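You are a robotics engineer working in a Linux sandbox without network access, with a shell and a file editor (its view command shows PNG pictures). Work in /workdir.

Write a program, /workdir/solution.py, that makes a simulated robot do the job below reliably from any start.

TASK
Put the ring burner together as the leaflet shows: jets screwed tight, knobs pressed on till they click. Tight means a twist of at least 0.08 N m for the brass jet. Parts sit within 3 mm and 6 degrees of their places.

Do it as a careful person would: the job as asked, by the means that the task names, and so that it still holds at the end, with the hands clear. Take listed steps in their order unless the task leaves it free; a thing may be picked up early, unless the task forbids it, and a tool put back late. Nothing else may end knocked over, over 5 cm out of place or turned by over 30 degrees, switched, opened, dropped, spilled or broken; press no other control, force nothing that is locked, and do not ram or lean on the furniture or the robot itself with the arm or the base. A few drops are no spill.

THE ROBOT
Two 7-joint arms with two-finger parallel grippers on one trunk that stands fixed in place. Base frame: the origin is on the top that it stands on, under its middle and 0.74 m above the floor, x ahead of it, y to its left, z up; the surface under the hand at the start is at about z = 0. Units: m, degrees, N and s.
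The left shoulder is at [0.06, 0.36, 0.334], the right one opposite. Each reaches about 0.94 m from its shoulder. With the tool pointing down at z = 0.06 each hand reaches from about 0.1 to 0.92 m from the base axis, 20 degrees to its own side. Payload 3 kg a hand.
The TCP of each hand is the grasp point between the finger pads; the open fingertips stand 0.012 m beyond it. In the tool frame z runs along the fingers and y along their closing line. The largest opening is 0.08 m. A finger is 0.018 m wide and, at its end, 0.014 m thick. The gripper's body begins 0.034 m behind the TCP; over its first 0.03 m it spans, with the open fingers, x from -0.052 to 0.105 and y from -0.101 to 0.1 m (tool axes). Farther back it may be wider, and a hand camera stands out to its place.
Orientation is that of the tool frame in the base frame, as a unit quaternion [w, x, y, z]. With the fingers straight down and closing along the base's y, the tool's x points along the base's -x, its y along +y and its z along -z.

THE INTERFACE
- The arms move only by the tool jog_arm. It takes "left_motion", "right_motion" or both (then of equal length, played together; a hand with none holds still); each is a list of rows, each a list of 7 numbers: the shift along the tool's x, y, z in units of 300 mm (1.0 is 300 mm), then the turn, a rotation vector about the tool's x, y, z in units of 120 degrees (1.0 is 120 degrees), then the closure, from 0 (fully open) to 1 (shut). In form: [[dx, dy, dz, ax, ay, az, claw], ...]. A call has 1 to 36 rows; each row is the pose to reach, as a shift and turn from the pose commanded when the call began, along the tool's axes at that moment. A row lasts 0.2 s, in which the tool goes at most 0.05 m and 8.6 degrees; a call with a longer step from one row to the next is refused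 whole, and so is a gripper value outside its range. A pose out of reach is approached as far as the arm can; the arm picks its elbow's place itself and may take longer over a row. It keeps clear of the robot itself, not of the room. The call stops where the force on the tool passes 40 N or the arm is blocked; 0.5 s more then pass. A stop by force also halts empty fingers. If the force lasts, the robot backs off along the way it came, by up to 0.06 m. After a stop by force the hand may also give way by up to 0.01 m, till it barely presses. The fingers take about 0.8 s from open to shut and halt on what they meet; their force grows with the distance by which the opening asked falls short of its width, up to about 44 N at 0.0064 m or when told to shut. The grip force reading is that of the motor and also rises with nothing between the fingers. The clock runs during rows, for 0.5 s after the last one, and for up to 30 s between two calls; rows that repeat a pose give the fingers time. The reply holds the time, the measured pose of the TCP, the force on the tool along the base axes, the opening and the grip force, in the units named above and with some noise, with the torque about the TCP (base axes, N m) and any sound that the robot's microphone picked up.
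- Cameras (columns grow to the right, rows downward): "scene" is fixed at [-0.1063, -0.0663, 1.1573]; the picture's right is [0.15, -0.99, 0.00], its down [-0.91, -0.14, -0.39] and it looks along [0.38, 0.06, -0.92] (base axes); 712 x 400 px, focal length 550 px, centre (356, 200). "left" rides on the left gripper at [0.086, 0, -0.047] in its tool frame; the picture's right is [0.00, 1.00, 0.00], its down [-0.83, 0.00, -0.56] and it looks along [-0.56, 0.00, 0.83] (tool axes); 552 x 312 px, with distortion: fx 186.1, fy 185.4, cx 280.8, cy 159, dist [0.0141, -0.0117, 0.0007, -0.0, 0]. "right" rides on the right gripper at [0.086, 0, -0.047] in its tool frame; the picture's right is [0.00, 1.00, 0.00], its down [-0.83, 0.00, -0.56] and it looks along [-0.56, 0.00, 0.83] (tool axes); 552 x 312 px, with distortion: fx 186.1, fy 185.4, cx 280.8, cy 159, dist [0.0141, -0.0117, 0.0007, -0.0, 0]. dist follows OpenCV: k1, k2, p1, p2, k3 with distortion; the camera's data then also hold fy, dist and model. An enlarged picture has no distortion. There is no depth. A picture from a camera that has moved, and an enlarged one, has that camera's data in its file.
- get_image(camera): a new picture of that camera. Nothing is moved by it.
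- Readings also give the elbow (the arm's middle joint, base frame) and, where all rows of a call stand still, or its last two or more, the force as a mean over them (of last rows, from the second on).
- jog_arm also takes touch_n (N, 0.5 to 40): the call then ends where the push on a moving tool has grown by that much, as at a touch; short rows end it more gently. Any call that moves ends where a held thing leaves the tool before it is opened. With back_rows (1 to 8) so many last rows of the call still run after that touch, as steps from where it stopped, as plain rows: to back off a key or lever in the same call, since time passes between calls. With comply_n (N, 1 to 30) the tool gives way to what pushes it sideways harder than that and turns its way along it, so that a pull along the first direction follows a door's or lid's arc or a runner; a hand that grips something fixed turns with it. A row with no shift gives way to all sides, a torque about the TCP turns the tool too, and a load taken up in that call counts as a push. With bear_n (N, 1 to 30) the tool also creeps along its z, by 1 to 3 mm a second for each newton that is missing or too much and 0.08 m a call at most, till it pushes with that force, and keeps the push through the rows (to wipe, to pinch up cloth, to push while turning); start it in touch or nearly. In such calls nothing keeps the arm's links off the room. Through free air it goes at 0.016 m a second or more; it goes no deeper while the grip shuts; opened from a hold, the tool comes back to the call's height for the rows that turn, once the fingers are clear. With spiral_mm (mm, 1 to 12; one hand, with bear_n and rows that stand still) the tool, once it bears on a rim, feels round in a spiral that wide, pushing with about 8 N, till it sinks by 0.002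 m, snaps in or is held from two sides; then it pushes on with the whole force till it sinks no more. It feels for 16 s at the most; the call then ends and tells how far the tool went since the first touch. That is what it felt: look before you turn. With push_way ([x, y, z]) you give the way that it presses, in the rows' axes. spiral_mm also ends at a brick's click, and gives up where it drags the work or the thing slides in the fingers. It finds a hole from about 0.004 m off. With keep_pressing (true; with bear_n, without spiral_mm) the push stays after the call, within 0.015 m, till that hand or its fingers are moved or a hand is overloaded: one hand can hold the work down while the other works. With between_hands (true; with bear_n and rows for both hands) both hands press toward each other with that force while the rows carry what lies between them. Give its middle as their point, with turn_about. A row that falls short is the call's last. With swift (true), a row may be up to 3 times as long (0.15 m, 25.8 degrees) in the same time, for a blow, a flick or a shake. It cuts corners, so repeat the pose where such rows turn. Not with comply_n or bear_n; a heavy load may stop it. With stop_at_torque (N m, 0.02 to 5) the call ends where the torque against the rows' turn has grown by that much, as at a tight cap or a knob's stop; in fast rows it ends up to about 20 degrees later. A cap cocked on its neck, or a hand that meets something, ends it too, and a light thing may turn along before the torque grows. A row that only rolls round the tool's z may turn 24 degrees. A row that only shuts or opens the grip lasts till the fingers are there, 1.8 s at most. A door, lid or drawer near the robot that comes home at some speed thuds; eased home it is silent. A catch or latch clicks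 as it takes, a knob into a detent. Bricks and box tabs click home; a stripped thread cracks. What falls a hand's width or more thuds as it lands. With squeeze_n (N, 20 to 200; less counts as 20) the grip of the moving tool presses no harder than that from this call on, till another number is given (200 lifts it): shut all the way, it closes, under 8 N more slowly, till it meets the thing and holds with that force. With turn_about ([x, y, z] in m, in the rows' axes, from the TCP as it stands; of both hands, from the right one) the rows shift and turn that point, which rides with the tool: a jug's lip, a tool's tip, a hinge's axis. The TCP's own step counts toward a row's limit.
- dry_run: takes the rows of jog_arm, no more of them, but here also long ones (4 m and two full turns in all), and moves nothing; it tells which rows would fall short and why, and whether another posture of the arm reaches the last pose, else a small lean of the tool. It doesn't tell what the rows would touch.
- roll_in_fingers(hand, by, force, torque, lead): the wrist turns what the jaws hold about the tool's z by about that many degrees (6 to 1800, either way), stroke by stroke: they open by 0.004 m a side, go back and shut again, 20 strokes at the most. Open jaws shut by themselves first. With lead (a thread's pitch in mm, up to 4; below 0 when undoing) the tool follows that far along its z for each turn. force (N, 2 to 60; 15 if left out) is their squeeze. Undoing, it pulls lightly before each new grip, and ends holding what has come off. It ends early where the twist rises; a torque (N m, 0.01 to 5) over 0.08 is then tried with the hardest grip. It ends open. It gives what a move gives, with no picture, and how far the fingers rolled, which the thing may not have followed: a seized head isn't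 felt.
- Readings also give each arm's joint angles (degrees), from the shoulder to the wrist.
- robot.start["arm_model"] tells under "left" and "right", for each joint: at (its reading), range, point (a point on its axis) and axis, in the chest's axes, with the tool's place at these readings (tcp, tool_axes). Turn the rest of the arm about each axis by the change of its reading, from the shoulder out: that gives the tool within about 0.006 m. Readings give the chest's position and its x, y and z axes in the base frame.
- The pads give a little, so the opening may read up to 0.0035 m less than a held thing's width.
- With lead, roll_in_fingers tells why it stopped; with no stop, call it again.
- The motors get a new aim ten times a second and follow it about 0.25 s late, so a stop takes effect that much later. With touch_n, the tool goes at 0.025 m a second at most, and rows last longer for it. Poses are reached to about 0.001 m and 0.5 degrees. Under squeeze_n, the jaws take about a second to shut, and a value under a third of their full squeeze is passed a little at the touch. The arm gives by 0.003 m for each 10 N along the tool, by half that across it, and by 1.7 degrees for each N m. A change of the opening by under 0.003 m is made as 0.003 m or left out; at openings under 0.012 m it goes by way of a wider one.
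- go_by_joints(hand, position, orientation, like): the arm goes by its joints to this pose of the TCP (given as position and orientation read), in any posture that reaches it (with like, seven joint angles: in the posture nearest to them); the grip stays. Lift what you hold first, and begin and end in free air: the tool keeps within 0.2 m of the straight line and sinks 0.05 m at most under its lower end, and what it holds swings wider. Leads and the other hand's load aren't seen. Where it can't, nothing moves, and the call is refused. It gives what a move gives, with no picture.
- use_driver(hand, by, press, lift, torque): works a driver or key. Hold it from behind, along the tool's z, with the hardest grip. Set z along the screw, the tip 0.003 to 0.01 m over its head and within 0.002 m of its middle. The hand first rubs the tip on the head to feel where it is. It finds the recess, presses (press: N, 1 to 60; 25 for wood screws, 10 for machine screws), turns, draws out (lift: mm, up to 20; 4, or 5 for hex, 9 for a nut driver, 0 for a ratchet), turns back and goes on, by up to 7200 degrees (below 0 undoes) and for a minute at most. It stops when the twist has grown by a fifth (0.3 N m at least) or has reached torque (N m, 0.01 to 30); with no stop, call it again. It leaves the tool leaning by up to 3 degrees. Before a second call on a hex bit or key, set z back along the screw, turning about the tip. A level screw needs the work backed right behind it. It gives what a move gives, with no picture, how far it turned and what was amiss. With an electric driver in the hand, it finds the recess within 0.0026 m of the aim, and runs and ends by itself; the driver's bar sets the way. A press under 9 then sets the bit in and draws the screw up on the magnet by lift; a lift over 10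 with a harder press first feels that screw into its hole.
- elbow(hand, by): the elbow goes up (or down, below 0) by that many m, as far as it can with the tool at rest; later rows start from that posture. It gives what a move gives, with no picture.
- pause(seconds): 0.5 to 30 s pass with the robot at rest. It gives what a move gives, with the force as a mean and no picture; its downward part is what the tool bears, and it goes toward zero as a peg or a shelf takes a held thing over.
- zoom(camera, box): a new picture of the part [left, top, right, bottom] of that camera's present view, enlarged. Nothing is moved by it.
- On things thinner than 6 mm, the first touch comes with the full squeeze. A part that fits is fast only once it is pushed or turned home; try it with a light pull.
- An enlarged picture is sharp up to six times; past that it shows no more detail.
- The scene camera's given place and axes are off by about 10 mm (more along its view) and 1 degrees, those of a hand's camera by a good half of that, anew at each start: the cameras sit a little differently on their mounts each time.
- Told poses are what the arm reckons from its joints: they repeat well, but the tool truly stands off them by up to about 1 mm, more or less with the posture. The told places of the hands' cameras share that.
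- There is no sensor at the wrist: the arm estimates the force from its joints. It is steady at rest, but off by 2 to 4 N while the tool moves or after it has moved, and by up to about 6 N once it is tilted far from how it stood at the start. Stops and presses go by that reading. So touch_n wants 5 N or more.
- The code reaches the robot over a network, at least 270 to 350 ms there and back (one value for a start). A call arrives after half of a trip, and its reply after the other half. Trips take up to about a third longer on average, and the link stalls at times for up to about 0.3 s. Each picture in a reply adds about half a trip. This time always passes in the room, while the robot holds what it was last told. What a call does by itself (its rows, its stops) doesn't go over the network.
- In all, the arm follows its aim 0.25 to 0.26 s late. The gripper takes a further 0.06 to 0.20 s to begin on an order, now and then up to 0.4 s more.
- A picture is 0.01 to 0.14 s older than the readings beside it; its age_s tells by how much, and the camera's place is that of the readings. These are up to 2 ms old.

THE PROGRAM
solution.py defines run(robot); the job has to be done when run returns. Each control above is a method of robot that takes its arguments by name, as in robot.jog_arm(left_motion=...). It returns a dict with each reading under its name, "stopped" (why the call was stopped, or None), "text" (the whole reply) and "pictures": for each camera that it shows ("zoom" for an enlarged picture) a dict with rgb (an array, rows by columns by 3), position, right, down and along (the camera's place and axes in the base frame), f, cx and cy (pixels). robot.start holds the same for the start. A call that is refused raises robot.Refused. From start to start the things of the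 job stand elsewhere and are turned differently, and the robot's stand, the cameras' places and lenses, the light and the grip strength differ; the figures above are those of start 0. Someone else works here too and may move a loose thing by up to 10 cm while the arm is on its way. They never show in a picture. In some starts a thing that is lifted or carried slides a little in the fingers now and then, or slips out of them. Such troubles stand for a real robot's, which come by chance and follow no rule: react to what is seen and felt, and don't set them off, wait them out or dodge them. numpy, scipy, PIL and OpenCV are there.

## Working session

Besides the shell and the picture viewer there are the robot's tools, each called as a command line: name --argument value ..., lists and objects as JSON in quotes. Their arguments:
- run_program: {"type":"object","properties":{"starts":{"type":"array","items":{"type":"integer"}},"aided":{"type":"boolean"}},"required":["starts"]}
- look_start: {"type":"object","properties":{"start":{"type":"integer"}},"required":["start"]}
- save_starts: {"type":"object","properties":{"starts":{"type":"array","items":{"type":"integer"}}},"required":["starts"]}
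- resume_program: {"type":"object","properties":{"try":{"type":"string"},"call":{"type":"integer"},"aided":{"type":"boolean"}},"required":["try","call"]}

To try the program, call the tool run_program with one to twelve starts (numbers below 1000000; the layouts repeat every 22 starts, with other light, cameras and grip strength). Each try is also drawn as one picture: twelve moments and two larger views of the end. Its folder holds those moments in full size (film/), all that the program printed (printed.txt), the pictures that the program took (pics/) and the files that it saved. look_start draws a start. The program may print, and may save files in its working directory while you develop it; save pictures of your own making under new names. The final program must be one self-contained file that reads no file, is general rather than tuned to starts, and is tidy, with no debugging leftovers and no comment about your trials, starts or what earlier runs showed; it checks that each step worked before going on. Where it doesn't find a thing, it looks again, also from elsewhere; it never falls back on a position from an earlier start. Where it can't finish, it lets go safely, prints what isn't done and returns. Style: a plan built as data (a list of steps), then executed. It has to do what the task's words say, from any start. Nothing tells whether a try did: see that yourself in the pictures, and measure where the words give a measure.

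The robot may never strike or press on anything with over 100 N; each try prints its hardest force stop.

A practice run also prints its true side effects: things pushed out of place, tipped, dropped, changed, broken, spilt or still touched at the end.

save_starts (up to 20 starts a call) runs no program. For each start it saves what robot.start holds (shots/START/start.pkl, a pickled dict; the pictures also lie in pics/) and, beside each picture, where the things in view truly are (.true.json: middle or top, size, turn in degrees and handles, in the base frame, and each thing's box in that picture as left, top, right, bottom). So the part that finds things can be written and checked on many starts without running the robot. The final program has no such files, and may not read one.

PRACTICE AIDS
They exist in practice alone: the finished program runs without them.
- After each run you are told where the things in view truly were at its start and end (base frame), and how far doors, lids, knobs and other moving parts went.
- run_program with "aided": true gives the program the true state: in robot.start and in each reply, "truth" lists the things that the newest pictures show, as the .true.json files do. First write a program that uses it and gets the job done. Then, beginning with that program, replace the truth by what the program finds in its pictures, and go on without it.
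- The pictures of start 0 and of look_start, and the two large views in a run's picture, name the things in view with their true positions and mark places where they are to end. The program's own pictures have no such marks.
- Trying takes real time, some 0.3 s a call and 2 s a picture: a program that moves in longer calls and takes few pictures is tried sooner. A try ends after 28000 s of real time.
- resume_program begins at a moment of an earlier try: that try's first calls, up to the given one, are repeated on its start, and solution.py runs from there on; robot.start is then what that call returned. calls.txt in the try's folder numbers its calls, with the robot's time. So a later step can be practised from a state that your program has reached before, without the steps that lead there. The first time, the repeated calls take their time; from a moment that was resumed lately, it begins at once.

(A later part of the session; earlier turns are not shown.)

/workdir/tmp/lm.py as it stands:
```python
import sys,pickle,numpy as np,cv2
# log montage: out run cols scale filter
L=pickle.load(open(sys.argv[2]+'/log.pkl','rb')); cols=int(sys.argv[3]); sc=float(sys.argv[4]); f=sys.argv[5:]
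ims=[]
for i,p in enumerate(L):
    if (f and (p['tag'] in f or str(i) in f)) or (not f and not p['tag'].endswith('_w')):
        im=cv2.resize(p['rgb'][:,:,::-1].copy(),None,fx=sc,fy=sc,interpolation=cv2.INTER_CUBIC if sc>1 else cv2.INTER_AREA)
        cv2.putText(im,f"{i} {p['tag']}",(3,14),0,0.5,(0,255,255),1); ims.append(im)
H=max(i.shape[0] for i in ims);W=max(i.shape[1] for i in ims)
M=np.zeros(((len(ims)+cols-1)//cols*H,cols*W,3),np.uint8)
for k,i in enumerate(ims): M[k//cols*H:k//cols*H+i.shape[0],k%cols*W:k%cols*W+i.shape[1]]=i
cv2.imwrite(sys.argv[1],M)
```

run_program --starts '[0]' --aided true

```text
start 0: the program ran to its end; ended at 127 s after 25 calls; force stops 0; side effects: none; picture: runs/010_start0/film.png
truly, at the start (base frame, m): burner frame middle [0.362, -0.035, 0.041], turned -90.0 degrees; mixing tube middle [0.205, 0.257, 0.027], turned -107.0 degrees; copper air collar middle [0.201, 0.4, 0.016], turned 0.0 degrees; mixing tube middle [0.143, 0.118, 0.032], turned 144.0 degrees; copper air collar middle [0.266, 0.278, 0.019], turned -71.0 degrees; mixing tube middle [0.142, -0.047, 0.032], turned -132.0 degrees; copper air collar middle [0.293, 0.411, 0.017], turned 157.0 degrees; burner ring middle [0.504, 0.364, 0.019], turned -53.0 degrees; centre burner cup middle [0.205, 0.2, 0.019], turned 161.0 degrees; brass flame ring middle [0.521, -0.396, 0.018], turned -88.0 degrees; brass flame cap middle [0.396, 0.175, 0.019], turned 54.0 degrees; pan support middle [0.27, -0.3, 0.056], turned 0.0 degrees; pan support middle [0.27, -0.348, 0.056], turned 0.0 degrees; pan support middle [0.27, -0.396, 0.056], turned 0.0 degrees; pan support middle [0.27, -0.444, 0.056], turned 0.0 degrees; brass jet middle [0.39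, -0.22, 0.022], turned -90.0 degrees
truly, at the end (base frame, m): burner frame middle [0.362, -0.035, 0.041], turned -90.0 degrees; mixing tube middle [0.205, 0.257, 0.027], turned -107.0 degrees; mixing tube middle [0.143, 0.118, 0.032], turned 144.0 degrees; copper air collar middle [0.266, 0.278, 0.019], turned -71.0 degrees; mixing tube middle [0.142, -0.047, 0.032], turned -132.0 degrees; copper air collar middle [0.293, 0.411, 0.017], turned 157.0 degrees; burner ring middle [0.504, 0.364, 0.019], turned -53.0 degrees; centre burner cup middle [0.205, 0.2, 0.019], turned 161.0 degrees; brass flame ring middle [0.521, -0.396, 0.018], turned -88.0 degrees; brass flame cap middle [0.396, 0.175, 0.019], turned 54.0 degrees; pan support middle [0.27, -0.3, 0.056], turned 0.0 degrees; pan support middle [0.27, -0.348, 0.056], turned 0.0 degrees; pan support middle [0.27, -0.396, 0.056], turned 0.0 degrees; brass jet middle [0.38, -0.103, 0.05], turned 73.0 degrees; brass jet middle [0.507, -0.201, 0.018], turned -45.0 degrees; brass jet middle [0.366, -0.253, 0.018], turned 133.0 degrees
orientation: [-0.001, -0.707, 0.708, 0.001] | contact_force: [-0.9, -0.8, 0.3] | mean force: [-0.79, -0.87, 0.23] | ft_torque: [0.07, -0.13, -0.03] | finger_gap: 0.0164 | gripper_force: 26.7
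go right [ 0.39 -0.22  0.12] err mm [-0.3  0.7  0.5] deg [0. 0. 0.] F [-1.4, -0.5, -0.1] gap 0.0164 None t 17.4 real 2.4 []
go right [ 0.38  -0.103  0.12 ] err mm [ 0.  -0.4 -0.4] deg [-0.11 -0.23 -0.11] F [-0.7, -0.7, 1.3] gap 0.0164 None t 20.9 real 4.5 []
go right [ 0.38  -0.103  0.066] err mm [-0.3  0.3  0. ] deg [-0.    0.    0.11] F [0.2, -0.7, 2.4] gap 0.0164 None t 22.8 real 2.3 []
zoom hover [231. 176. 329. 274.] 3.21 times; it has an f, cx an 598.1 278.5 -54.8 real 0.8
zoom side [254. 153. 306. 205.] 6.02 times; it has an f, cx an 1121.2 281.0 36.3 real 0.9
>>> time: 26.9 | position: [0.3794, -0.1027, 0.0566] | orientation: [0.002, 0.0, 1.0, -0.001] | contact_force: [-0.7, -0.7, 2.9] | mean force: [-0.82, -0.09, 2.22] | ft_torque: [0.11, 0.06, -0.1] | finger_gap: 0.0164 | gripper_force: 25.6
zoom bear [254. 153. 306. 205.] 6.02 times; it has an f, cx an 1121.2 281.0 36.3 real 1.0
>>> time: 89.2 | position: [0.3797, -0.1029, 0.0545] | orientation: [-0.003, 0.821, 0.571, 0.001] | contact_force: [-1.6, 0.0, 2.6] | mean force: [-1.33, 0.21, 2.02] | ft_torque: [0.03, -0.18, -0.1] | finger_gap: 0.0265 | gripper_force: 0.1 | fingers rolled: 1010.0 | strokes: 7
zoom rolled [254. 153. 306. 205.] 6.02 times; it has an f, cx an 1121.2 281.0 36.3 real 0.7
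[jet {'name': 'brass jet', 'centre': [0.38, -0.103, 0.051], 'size': [0.017, 0.017, 0.024], 'yaw': -121.0, 'tilt': 0, 'foot_top_z': [0.039, 0.063]}
>>> time: 123.1 | position: [0.3797, -0.1028, 0.0538] | orientation: [-0.002, -0.112, 0.994, 0.001] | contact_force: [-0.3, -1.6, 0.4] | mean force: [-0.29, -1.66, 0.44] | ft_torque: [0.18, 0.05, -0.12] | finger_gap: 0.0269 | gripper_force: 0.0 | fingers rolled: 135.0 | strokes: 4 | stopped: the twist at the wrist rose to the torque asked for
zoom rolled [254. 153. 306. 205.] 6.02 times; it has an f, cx an 1121.2 281.0 36.3 real 0.8
[jet {'name': 'brass jet', 'centre': [0.38, -0.103, 0.05], 'size': [0.017, 0.017, 0.024], 'yaw': 73.0, 'tilt': 0, 'foot_top_z': [0.038, 0.062]}
go right [ 0.38  -0.103  0.15 ] err mm [ 0.  -0.2  0.1] deg [0. 0. 0.] F [-1.4, -0.6, 2.0] gap 0.032 None t 125.7 real 1.3 []
zoom done [254. 153. 306. 205.] 6.02 times; it has an f, cx an 1121.2 281.0 36.3 real 0.7
zoom done [253. 119. 308. 174.] 5.70 times; it has an f, cx an 1060.8 277.6 228.6 real 0.7
```

```bash
cd /workdir; d=$(ls -d runs/* | tail -1); grep -E '^(>>>|\[)' $d/printed.txt | cut -c1-900; python3 tmp/lm.py tmp/a.png $d 4 0.7
```

```text
[jet {'name': 'brass jet', 'centre': [0.39, -0.22, 0.022], 'size': [0.017, 0.017, 0.024], 'yaw': -90.0, 'tilt': 0, 'foot_top_z': [0.01, 0.034]}
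[jet {'name': 'brass jet', 'centre': [0.39, -0.22, 0.022], 'size': [0.017, 0.017, 0.024], 'yaw': -90.0, 'tilt': 0, 'foot_top_z': [0.01, 0.034]}
>>> time: 15.8 | position: [0.3898, -0.2203, 0.0233] | orientation: [-0.001, -0.707, 0.708, 0.001] | contact_force: [-0.9, -0.8, 0.3] | mean force: [-0.79, -0.87, 0.23] | ft_torque: [0.07, -0.13, -0.03] | finger_gap: 0.0164 | gripper_force: 26.7
>>> time: 26.9 | position: [0.3794, -0.1027, 0.0566] | orientation: [0.002, 0.0, 1.0, -0.001] | contact_force: [-0.7, -0.7, 2.9] | mean force: [-0.82, -0.09, 2.22] | ft_torque: [0.11, 0.06, -0.1] | finger_gap: 0.0164 | gripper_force: 25.6
>>> time: 89.2 | position: [0.3797, -0.1029, 0.0545] | orientation: [-0.003, 0.821, 0.571, 0.001] | contact_force: [-1.6, 0.0, 2.6] | mean force: [-1.33, 0.21, 2.02] | ft_torque: [0.03, -0.18, -0.1] | finger_gap: 0.0265 | gripper_force: 0.1 | fingers rolled: 1010.0 | strokes: 7
[jet {'name': 'brass jet', 'centre': [0.38, -0.103, 0.051], 'size': [0.017, 0.017, 0.024], 'yaw': -121.0, 'tilt': 0, 'foot_top_z': [0.039, 0.063]}
>>> time: 123.1 | position: [0.3797, -0.1028, 0.0538] | orientation: [-0.002, -0.112, 0.994, 0.001] | contact_force: [-0.3, -1.6, 0.4] | mean force: [-0.29, -1.66, 0.44] | ft_torque: [0.18, 0.05, -0.12] | finger_gap: 0.0269 | gripper_force: 0.0 | fingers rolled: 135.0 | strokes: 4 | stopped: the twist at the wrist rose to the torque asked for
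[jet {'name': 'brass jet', 'centre': [0.38, -0.103, 0.05], 'size': [0.017, 0.017, 0.024], 'yaw': 73.0, 'tilt': 0, 'foot_top_z': [0.038, 0.062]}
```

View /workdir/tmp/a.png

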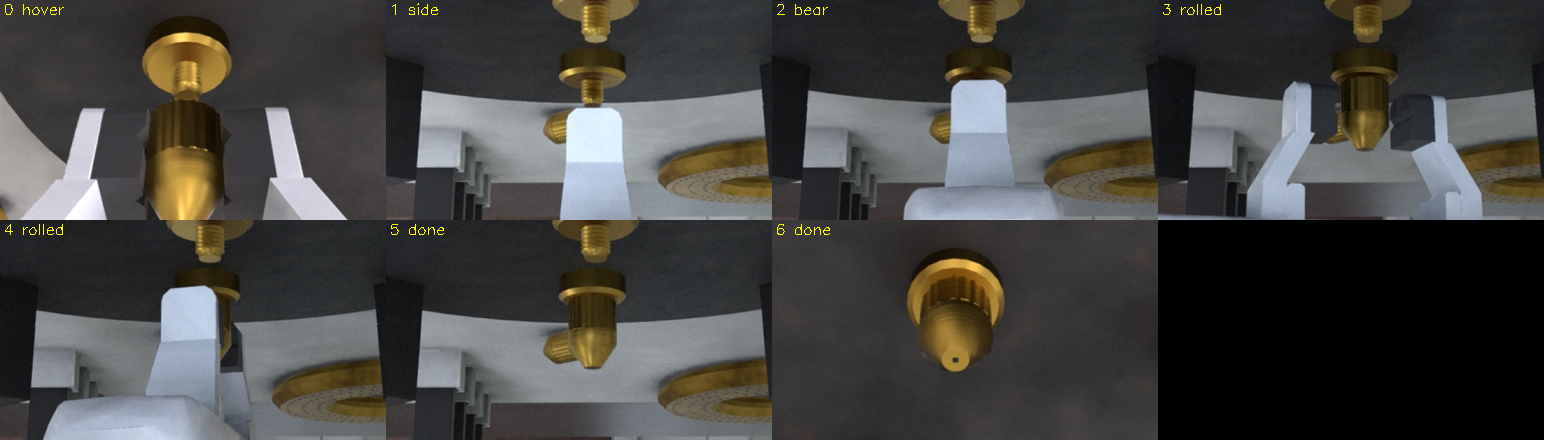

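View /workdir/tmp/b.png

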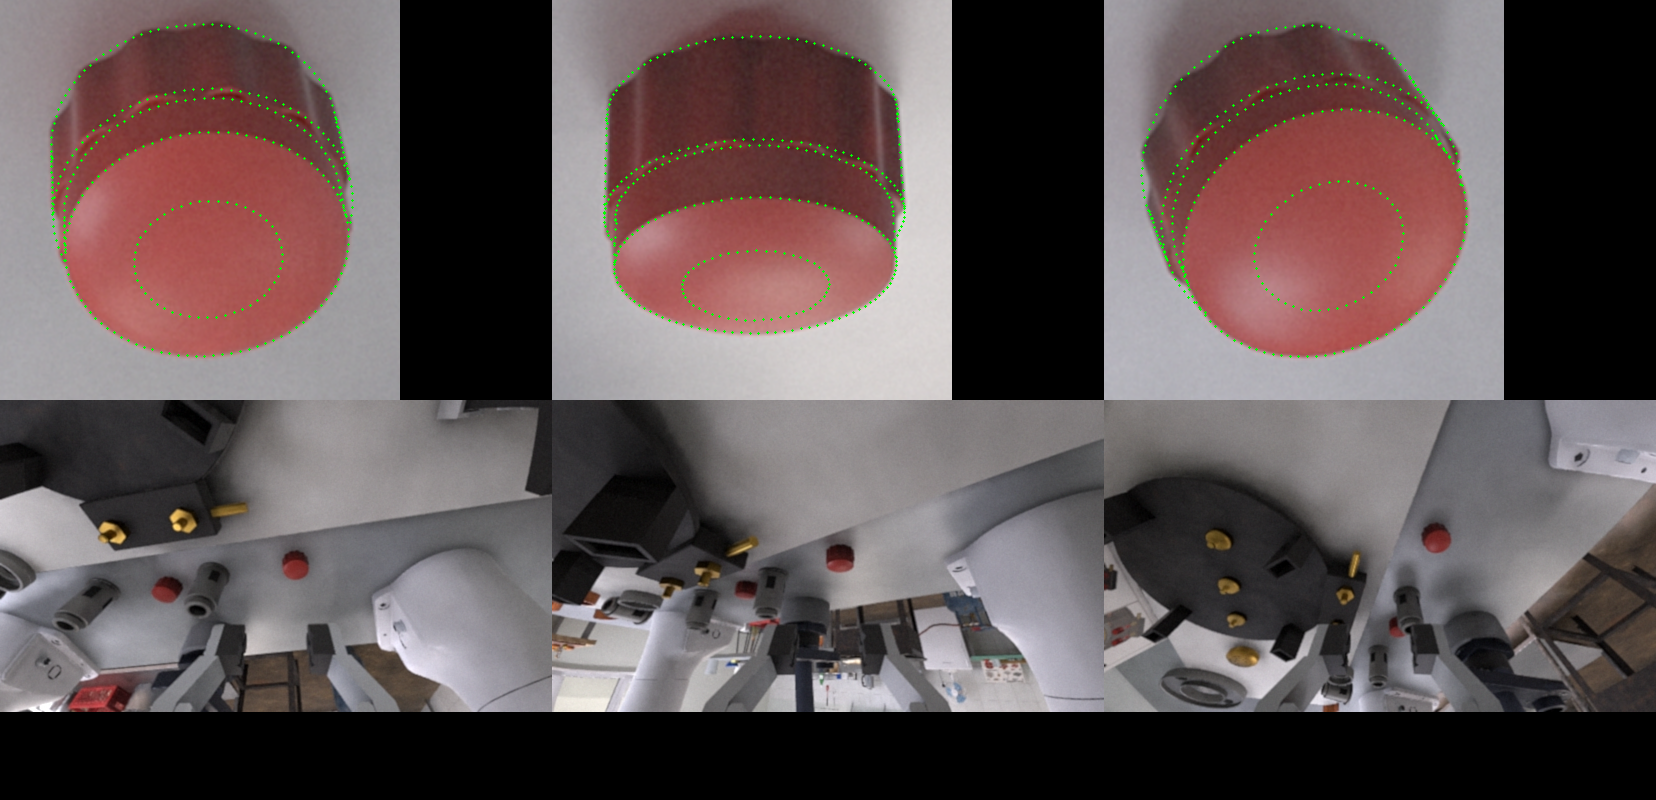

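```bash
cd /workdir && ls -la . src tmp runs && cat dev.py && cat xl.py
```

```text
.:
total 76
drwxr-xr-x  8 agent agent 4096 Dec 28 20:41 .
drwxr-xr-x 22 root  root  4096 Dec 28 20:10 ..
-rw-r--r--  1 agent agent  775 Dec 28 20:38 dev.py
-rw-r--r--  1 agent agent  402 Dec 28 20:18 exp1.py
-rw-r--r--  1 agent agent 1235 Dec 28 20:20 exp2.py
-rw-r--r--  1 agent agent 1992 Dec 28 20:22 exp3.py
-rw-r--r--  1 agent agent 1944 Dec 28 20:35 exp4.py
-rw-r--r--  1 agent agent 1484 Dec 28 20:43 exp5.py
-rw-r--r--  1 agent agent  470 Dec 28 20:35 kin.py
drwxr-xr-x  2 agent agent 4096 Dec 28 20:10 pics
drwxr-xr-x 10 agent agent 4096 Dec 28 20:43 runs
drwxr-xr-x 42 agent agent 4096 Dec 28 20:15 shots
-rw-r--r--  1 agent agent 4581 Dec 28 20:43 solution.py
drwxr-xr-x  2 agent agent 4096 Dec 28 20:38 src
drwxr-xr-x  3 agent agent 4096 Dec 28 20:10 start0
drwxr-xr-x  2 agent agent 4096 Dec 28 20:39 tmp
-rw-r--r--  1 agent agent 3097 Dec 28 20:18 xl.py

runs:
total 40
drwxr-xr-x 10 agent agent 4096 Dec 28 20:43 .
drwxr-xr-x  8 agent agent 4096 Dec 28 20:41 ..
drwxr-xr-x  3 agent agent 4096 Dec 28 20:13 002_start1
drwxr-xr-x  4 agent agent 4096 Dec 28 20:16 004_start0
drwxr-xr-x  4 agent agent 4096 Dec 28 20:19 005_start0
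drwxr-xr-x  4 agent agent 4096 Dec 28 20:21 006_start0
drwxr-xr-x  4 agent agent 4096 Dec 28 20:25 007_start0
drwxr-xr-x  4 agent agent 4096 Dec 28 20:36 008_start0
drwxr-xr-x  4 agent agent 4096 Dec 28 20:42 009_start0
drwxr-xr-x  4 agent agent 4096 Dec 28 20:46 010_start0

src:
total 20
drwxr-xr-x 2 agent agent 4096 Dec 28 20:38 .
drwxr-xr-x 8 agent agent 4096 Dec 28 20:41 ..
-rw-r--r-- 1 agent agent 9881 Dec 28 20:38 a_geometry.py

tmp:
total 10400
drwxr-xr-x 2 agent agent    4096 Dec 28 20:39 .
drwxr-xr-x 8 agent agent    4096 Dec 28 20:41 ..
-rw-r--r-- 1 agent agent  797733 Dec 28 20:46 a.png
-rw-r--r-- 1 agent agent 1249047 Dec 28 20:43 b.png
-rw-r--r-- 1 agent agent    2049 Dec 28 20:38 ba.py
-rw-r--r-- 1 agent agent     756 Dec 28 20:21 lm.py
-rw-r--r-- 1 agent agent     596 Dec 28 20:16 m.py
-rw-r--r-- 1 agent agent     474 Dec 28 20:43 m1.py
-rw-r--r-- 1 agent agent    5573 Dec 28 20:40 meas.py
-rw-r--r-- 1 agent agent     176 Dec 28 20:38 mount0r.npy
-rw-r--r-- 1 agent agent     689 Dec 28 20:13 sheet.py
-rw-r--r-- 1 agent agent 2523231 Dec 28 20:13 sheet0.png
-rw-r--r-- 1 agent agent 2657392 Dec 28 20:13 sheet12.png
-rw-r--r-- 1 agent agent  878744 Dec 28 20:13 sheet18.png
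-rw-r--r-- 1 agent agent 2489739 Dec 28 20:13 sheet6.png
-rw-r--r-- 1 agent agent     644 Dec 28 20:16 tab.py
"""dev helpers: load modules into one namespace"""
import glob,pickle,sys,time,json
def source(upto='z'):
    return '\n\n'.join(open(f).read().rstrip('\n')+'\n' for f in sorted(glob.glob('/workdir/src/*.py')) if f.split('/')[-1][0]<=upto)
def load(g,upto='z'):
    for f in sorted(glob.glob('/workdir/src/*.py')):
        if f.split('/')[-1][0]<=upto: exec(compile(open(f).read(),f,'exec'),g)
    g['np'].set_printoptions(precision=4,suppress=True,linewidth=200)
def montage(out,ims,cols):
    import numpy as np,cv2
    H=max(i.shape[0] for i in ims);W=max(i.shape[1] for i in ims)
    M=np.zeros(((len(ims)+cols-1)//cols*H,cols*W,3),np.uint8)
    for k,i in enumerate(ims): M[k//cols*H:k//cols*H+i.shape[0],k%cols*W:k%cols*W+i.shape[1]]=i
    cv2.imwrite(out,M[:,:,::-1])
import numpy as np, time, pickle
from scipy.spatial.transform import Rotation as Rot
np.set_printoptions(precision=4,suppress=True,linewidth=200)
def Rz(d): return Rot.from_euler('z',d,degrees=True).as_matrix()
def Ry(d): return Rot.from_euler('y',d,degrees=True).as_matrix()
def Rx(d): return Rot.from_euler('x',d,degrees=True).as_matrix()
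DOWN=np.diag([-1.,1,-1])
def tool(yaw=0,tilt=0): return Rz(yaw)@DOWN@Ry(tilt)   # tilt>0: camera side up
def q2R(q): return Rot.from_quat([q[1],q[2],q[3],q[0]]).as_matrix()
def R2q(R): q=Rot.from_matrix(R).as_quat(); return [float(q[3]),float(q[0]),float(q[1]),float(q[2])]
class X:
    def __init__(s,robot):
        s.robot=robot; s.r=dict(robot.start); s.claw={h:1-s.r[h+'_finger_gap']/0.08 for h in('left','right')}; s.log=[]
    def up(s,r):
        s.r.update({k:v for k,v in r.items()}); return r
    def pose(s,h): return np.array(s.r[h+'_position']),q2R(s.r[h+'_orientation'])
    def go(s,h,p=None,R=None,claw=None,step=0.04,hold=1,**kw):
        p0,R0=s.pose(h); p=p0 if p is None else np.array(p,float); R=R0 if R is None else R
        if claw is not None: s.claw[h]=claw
        d=R0.T@(p-p0); w=Rot.from_matrix(R0.T@R).as_rotvec(degrees=True)
        n=int(max(np.ceil(np.linalg.norm(d)/step),np.ceil(np.linalg.norm(w)/8),1))
        rows=[[*map(float,d*min(i,n)/n/0.3),*map(float,w*min(i,n)/n/120),float(min(1,max(0,s.claw[h])))] for i in range(1,n+1+hold)]
        t=time.time()
        r=s.up(s.robot.jog_arm(**{h+'_motion':rows[:36]},**kw))
        p1,R1=s.pose(h)
        print('go',h,p,'err mm',np.round((p1-p)*1000,1),'deg',np.round(Rot.from_matrix(R1@R.T).as_rotvec(degrees=True),2),'F',r[h+'_contact_force'],'gap',r[h+'_finger_gap'],r['stopped'],'t',r['time'],'real %.1f'%(time.time()-t),list(r.get('pictures',{})))
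        return r
    def joints(s,h,p,R,**kw):
        return s.up(s.robot.go_by_joints(hand=h,position=list(map(float,p)),orientation=R2q(R),**kw))
    def pic(s,h,tag=''):
        t=time.time()
        r=s.robot.get_image(camera=h); p=r['pictures'][h]; s.keep(p,h,tag,r); print('pic real %.1f'%(time.time()-t)); return p
    def keep(s,p,h,tag,r):
        p=dict(p); p['tag']=tag; p['hand']=h; p['truth']=r.get('truth')
        if h!='scene': p['tcp']=s.pose(h); p['gap']=s.r[h+'_finger_gap']
        s.log.append(p)
    def zoom(s,h,P,rad,tag=''):
        p0,R0=s.pose(h); c=p0+R0@[0.086,0,-0.047]
        A=np.array([[0,1,0],[-.8264,0,-.563],[-.563,0,.8264]])@R0.T
        v=A@(np.array(P)-c); u=np.array([280.8,159])+186*v[:2]/v[2]; k=186*rad*np.linalg.norm(v)/v[2]**2
        k=max(k,26); b=[max(0,u[0]-k),max(0,u[1]-k),min(552,u[0]+k),min(312,u[1]+k)]
        t=time.time()
        r=s.robot.zoom(camera=h,box=[int(round(x)) for x in b]); p=r['pictures']['zoom']; s.keep(p,h,tag,r)
        print('zoom',tag,np.round(b),r['text'][:30],p['f'],p['cx'],p['cy'],'real %.1f'%(time.time()-t)); return p
    def view(s,h,P,yaw,tilt,dist,**kw):
        R=tool(yaw,tilt); c=np.array(P)-dist*(R@[-.563,0,.8264])
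        return s.go(h,c-R@[0.086,0,-0.047],R,**kw)
    def save(s): pickle.dump(s.log,open('log.pkl','wb'))
```

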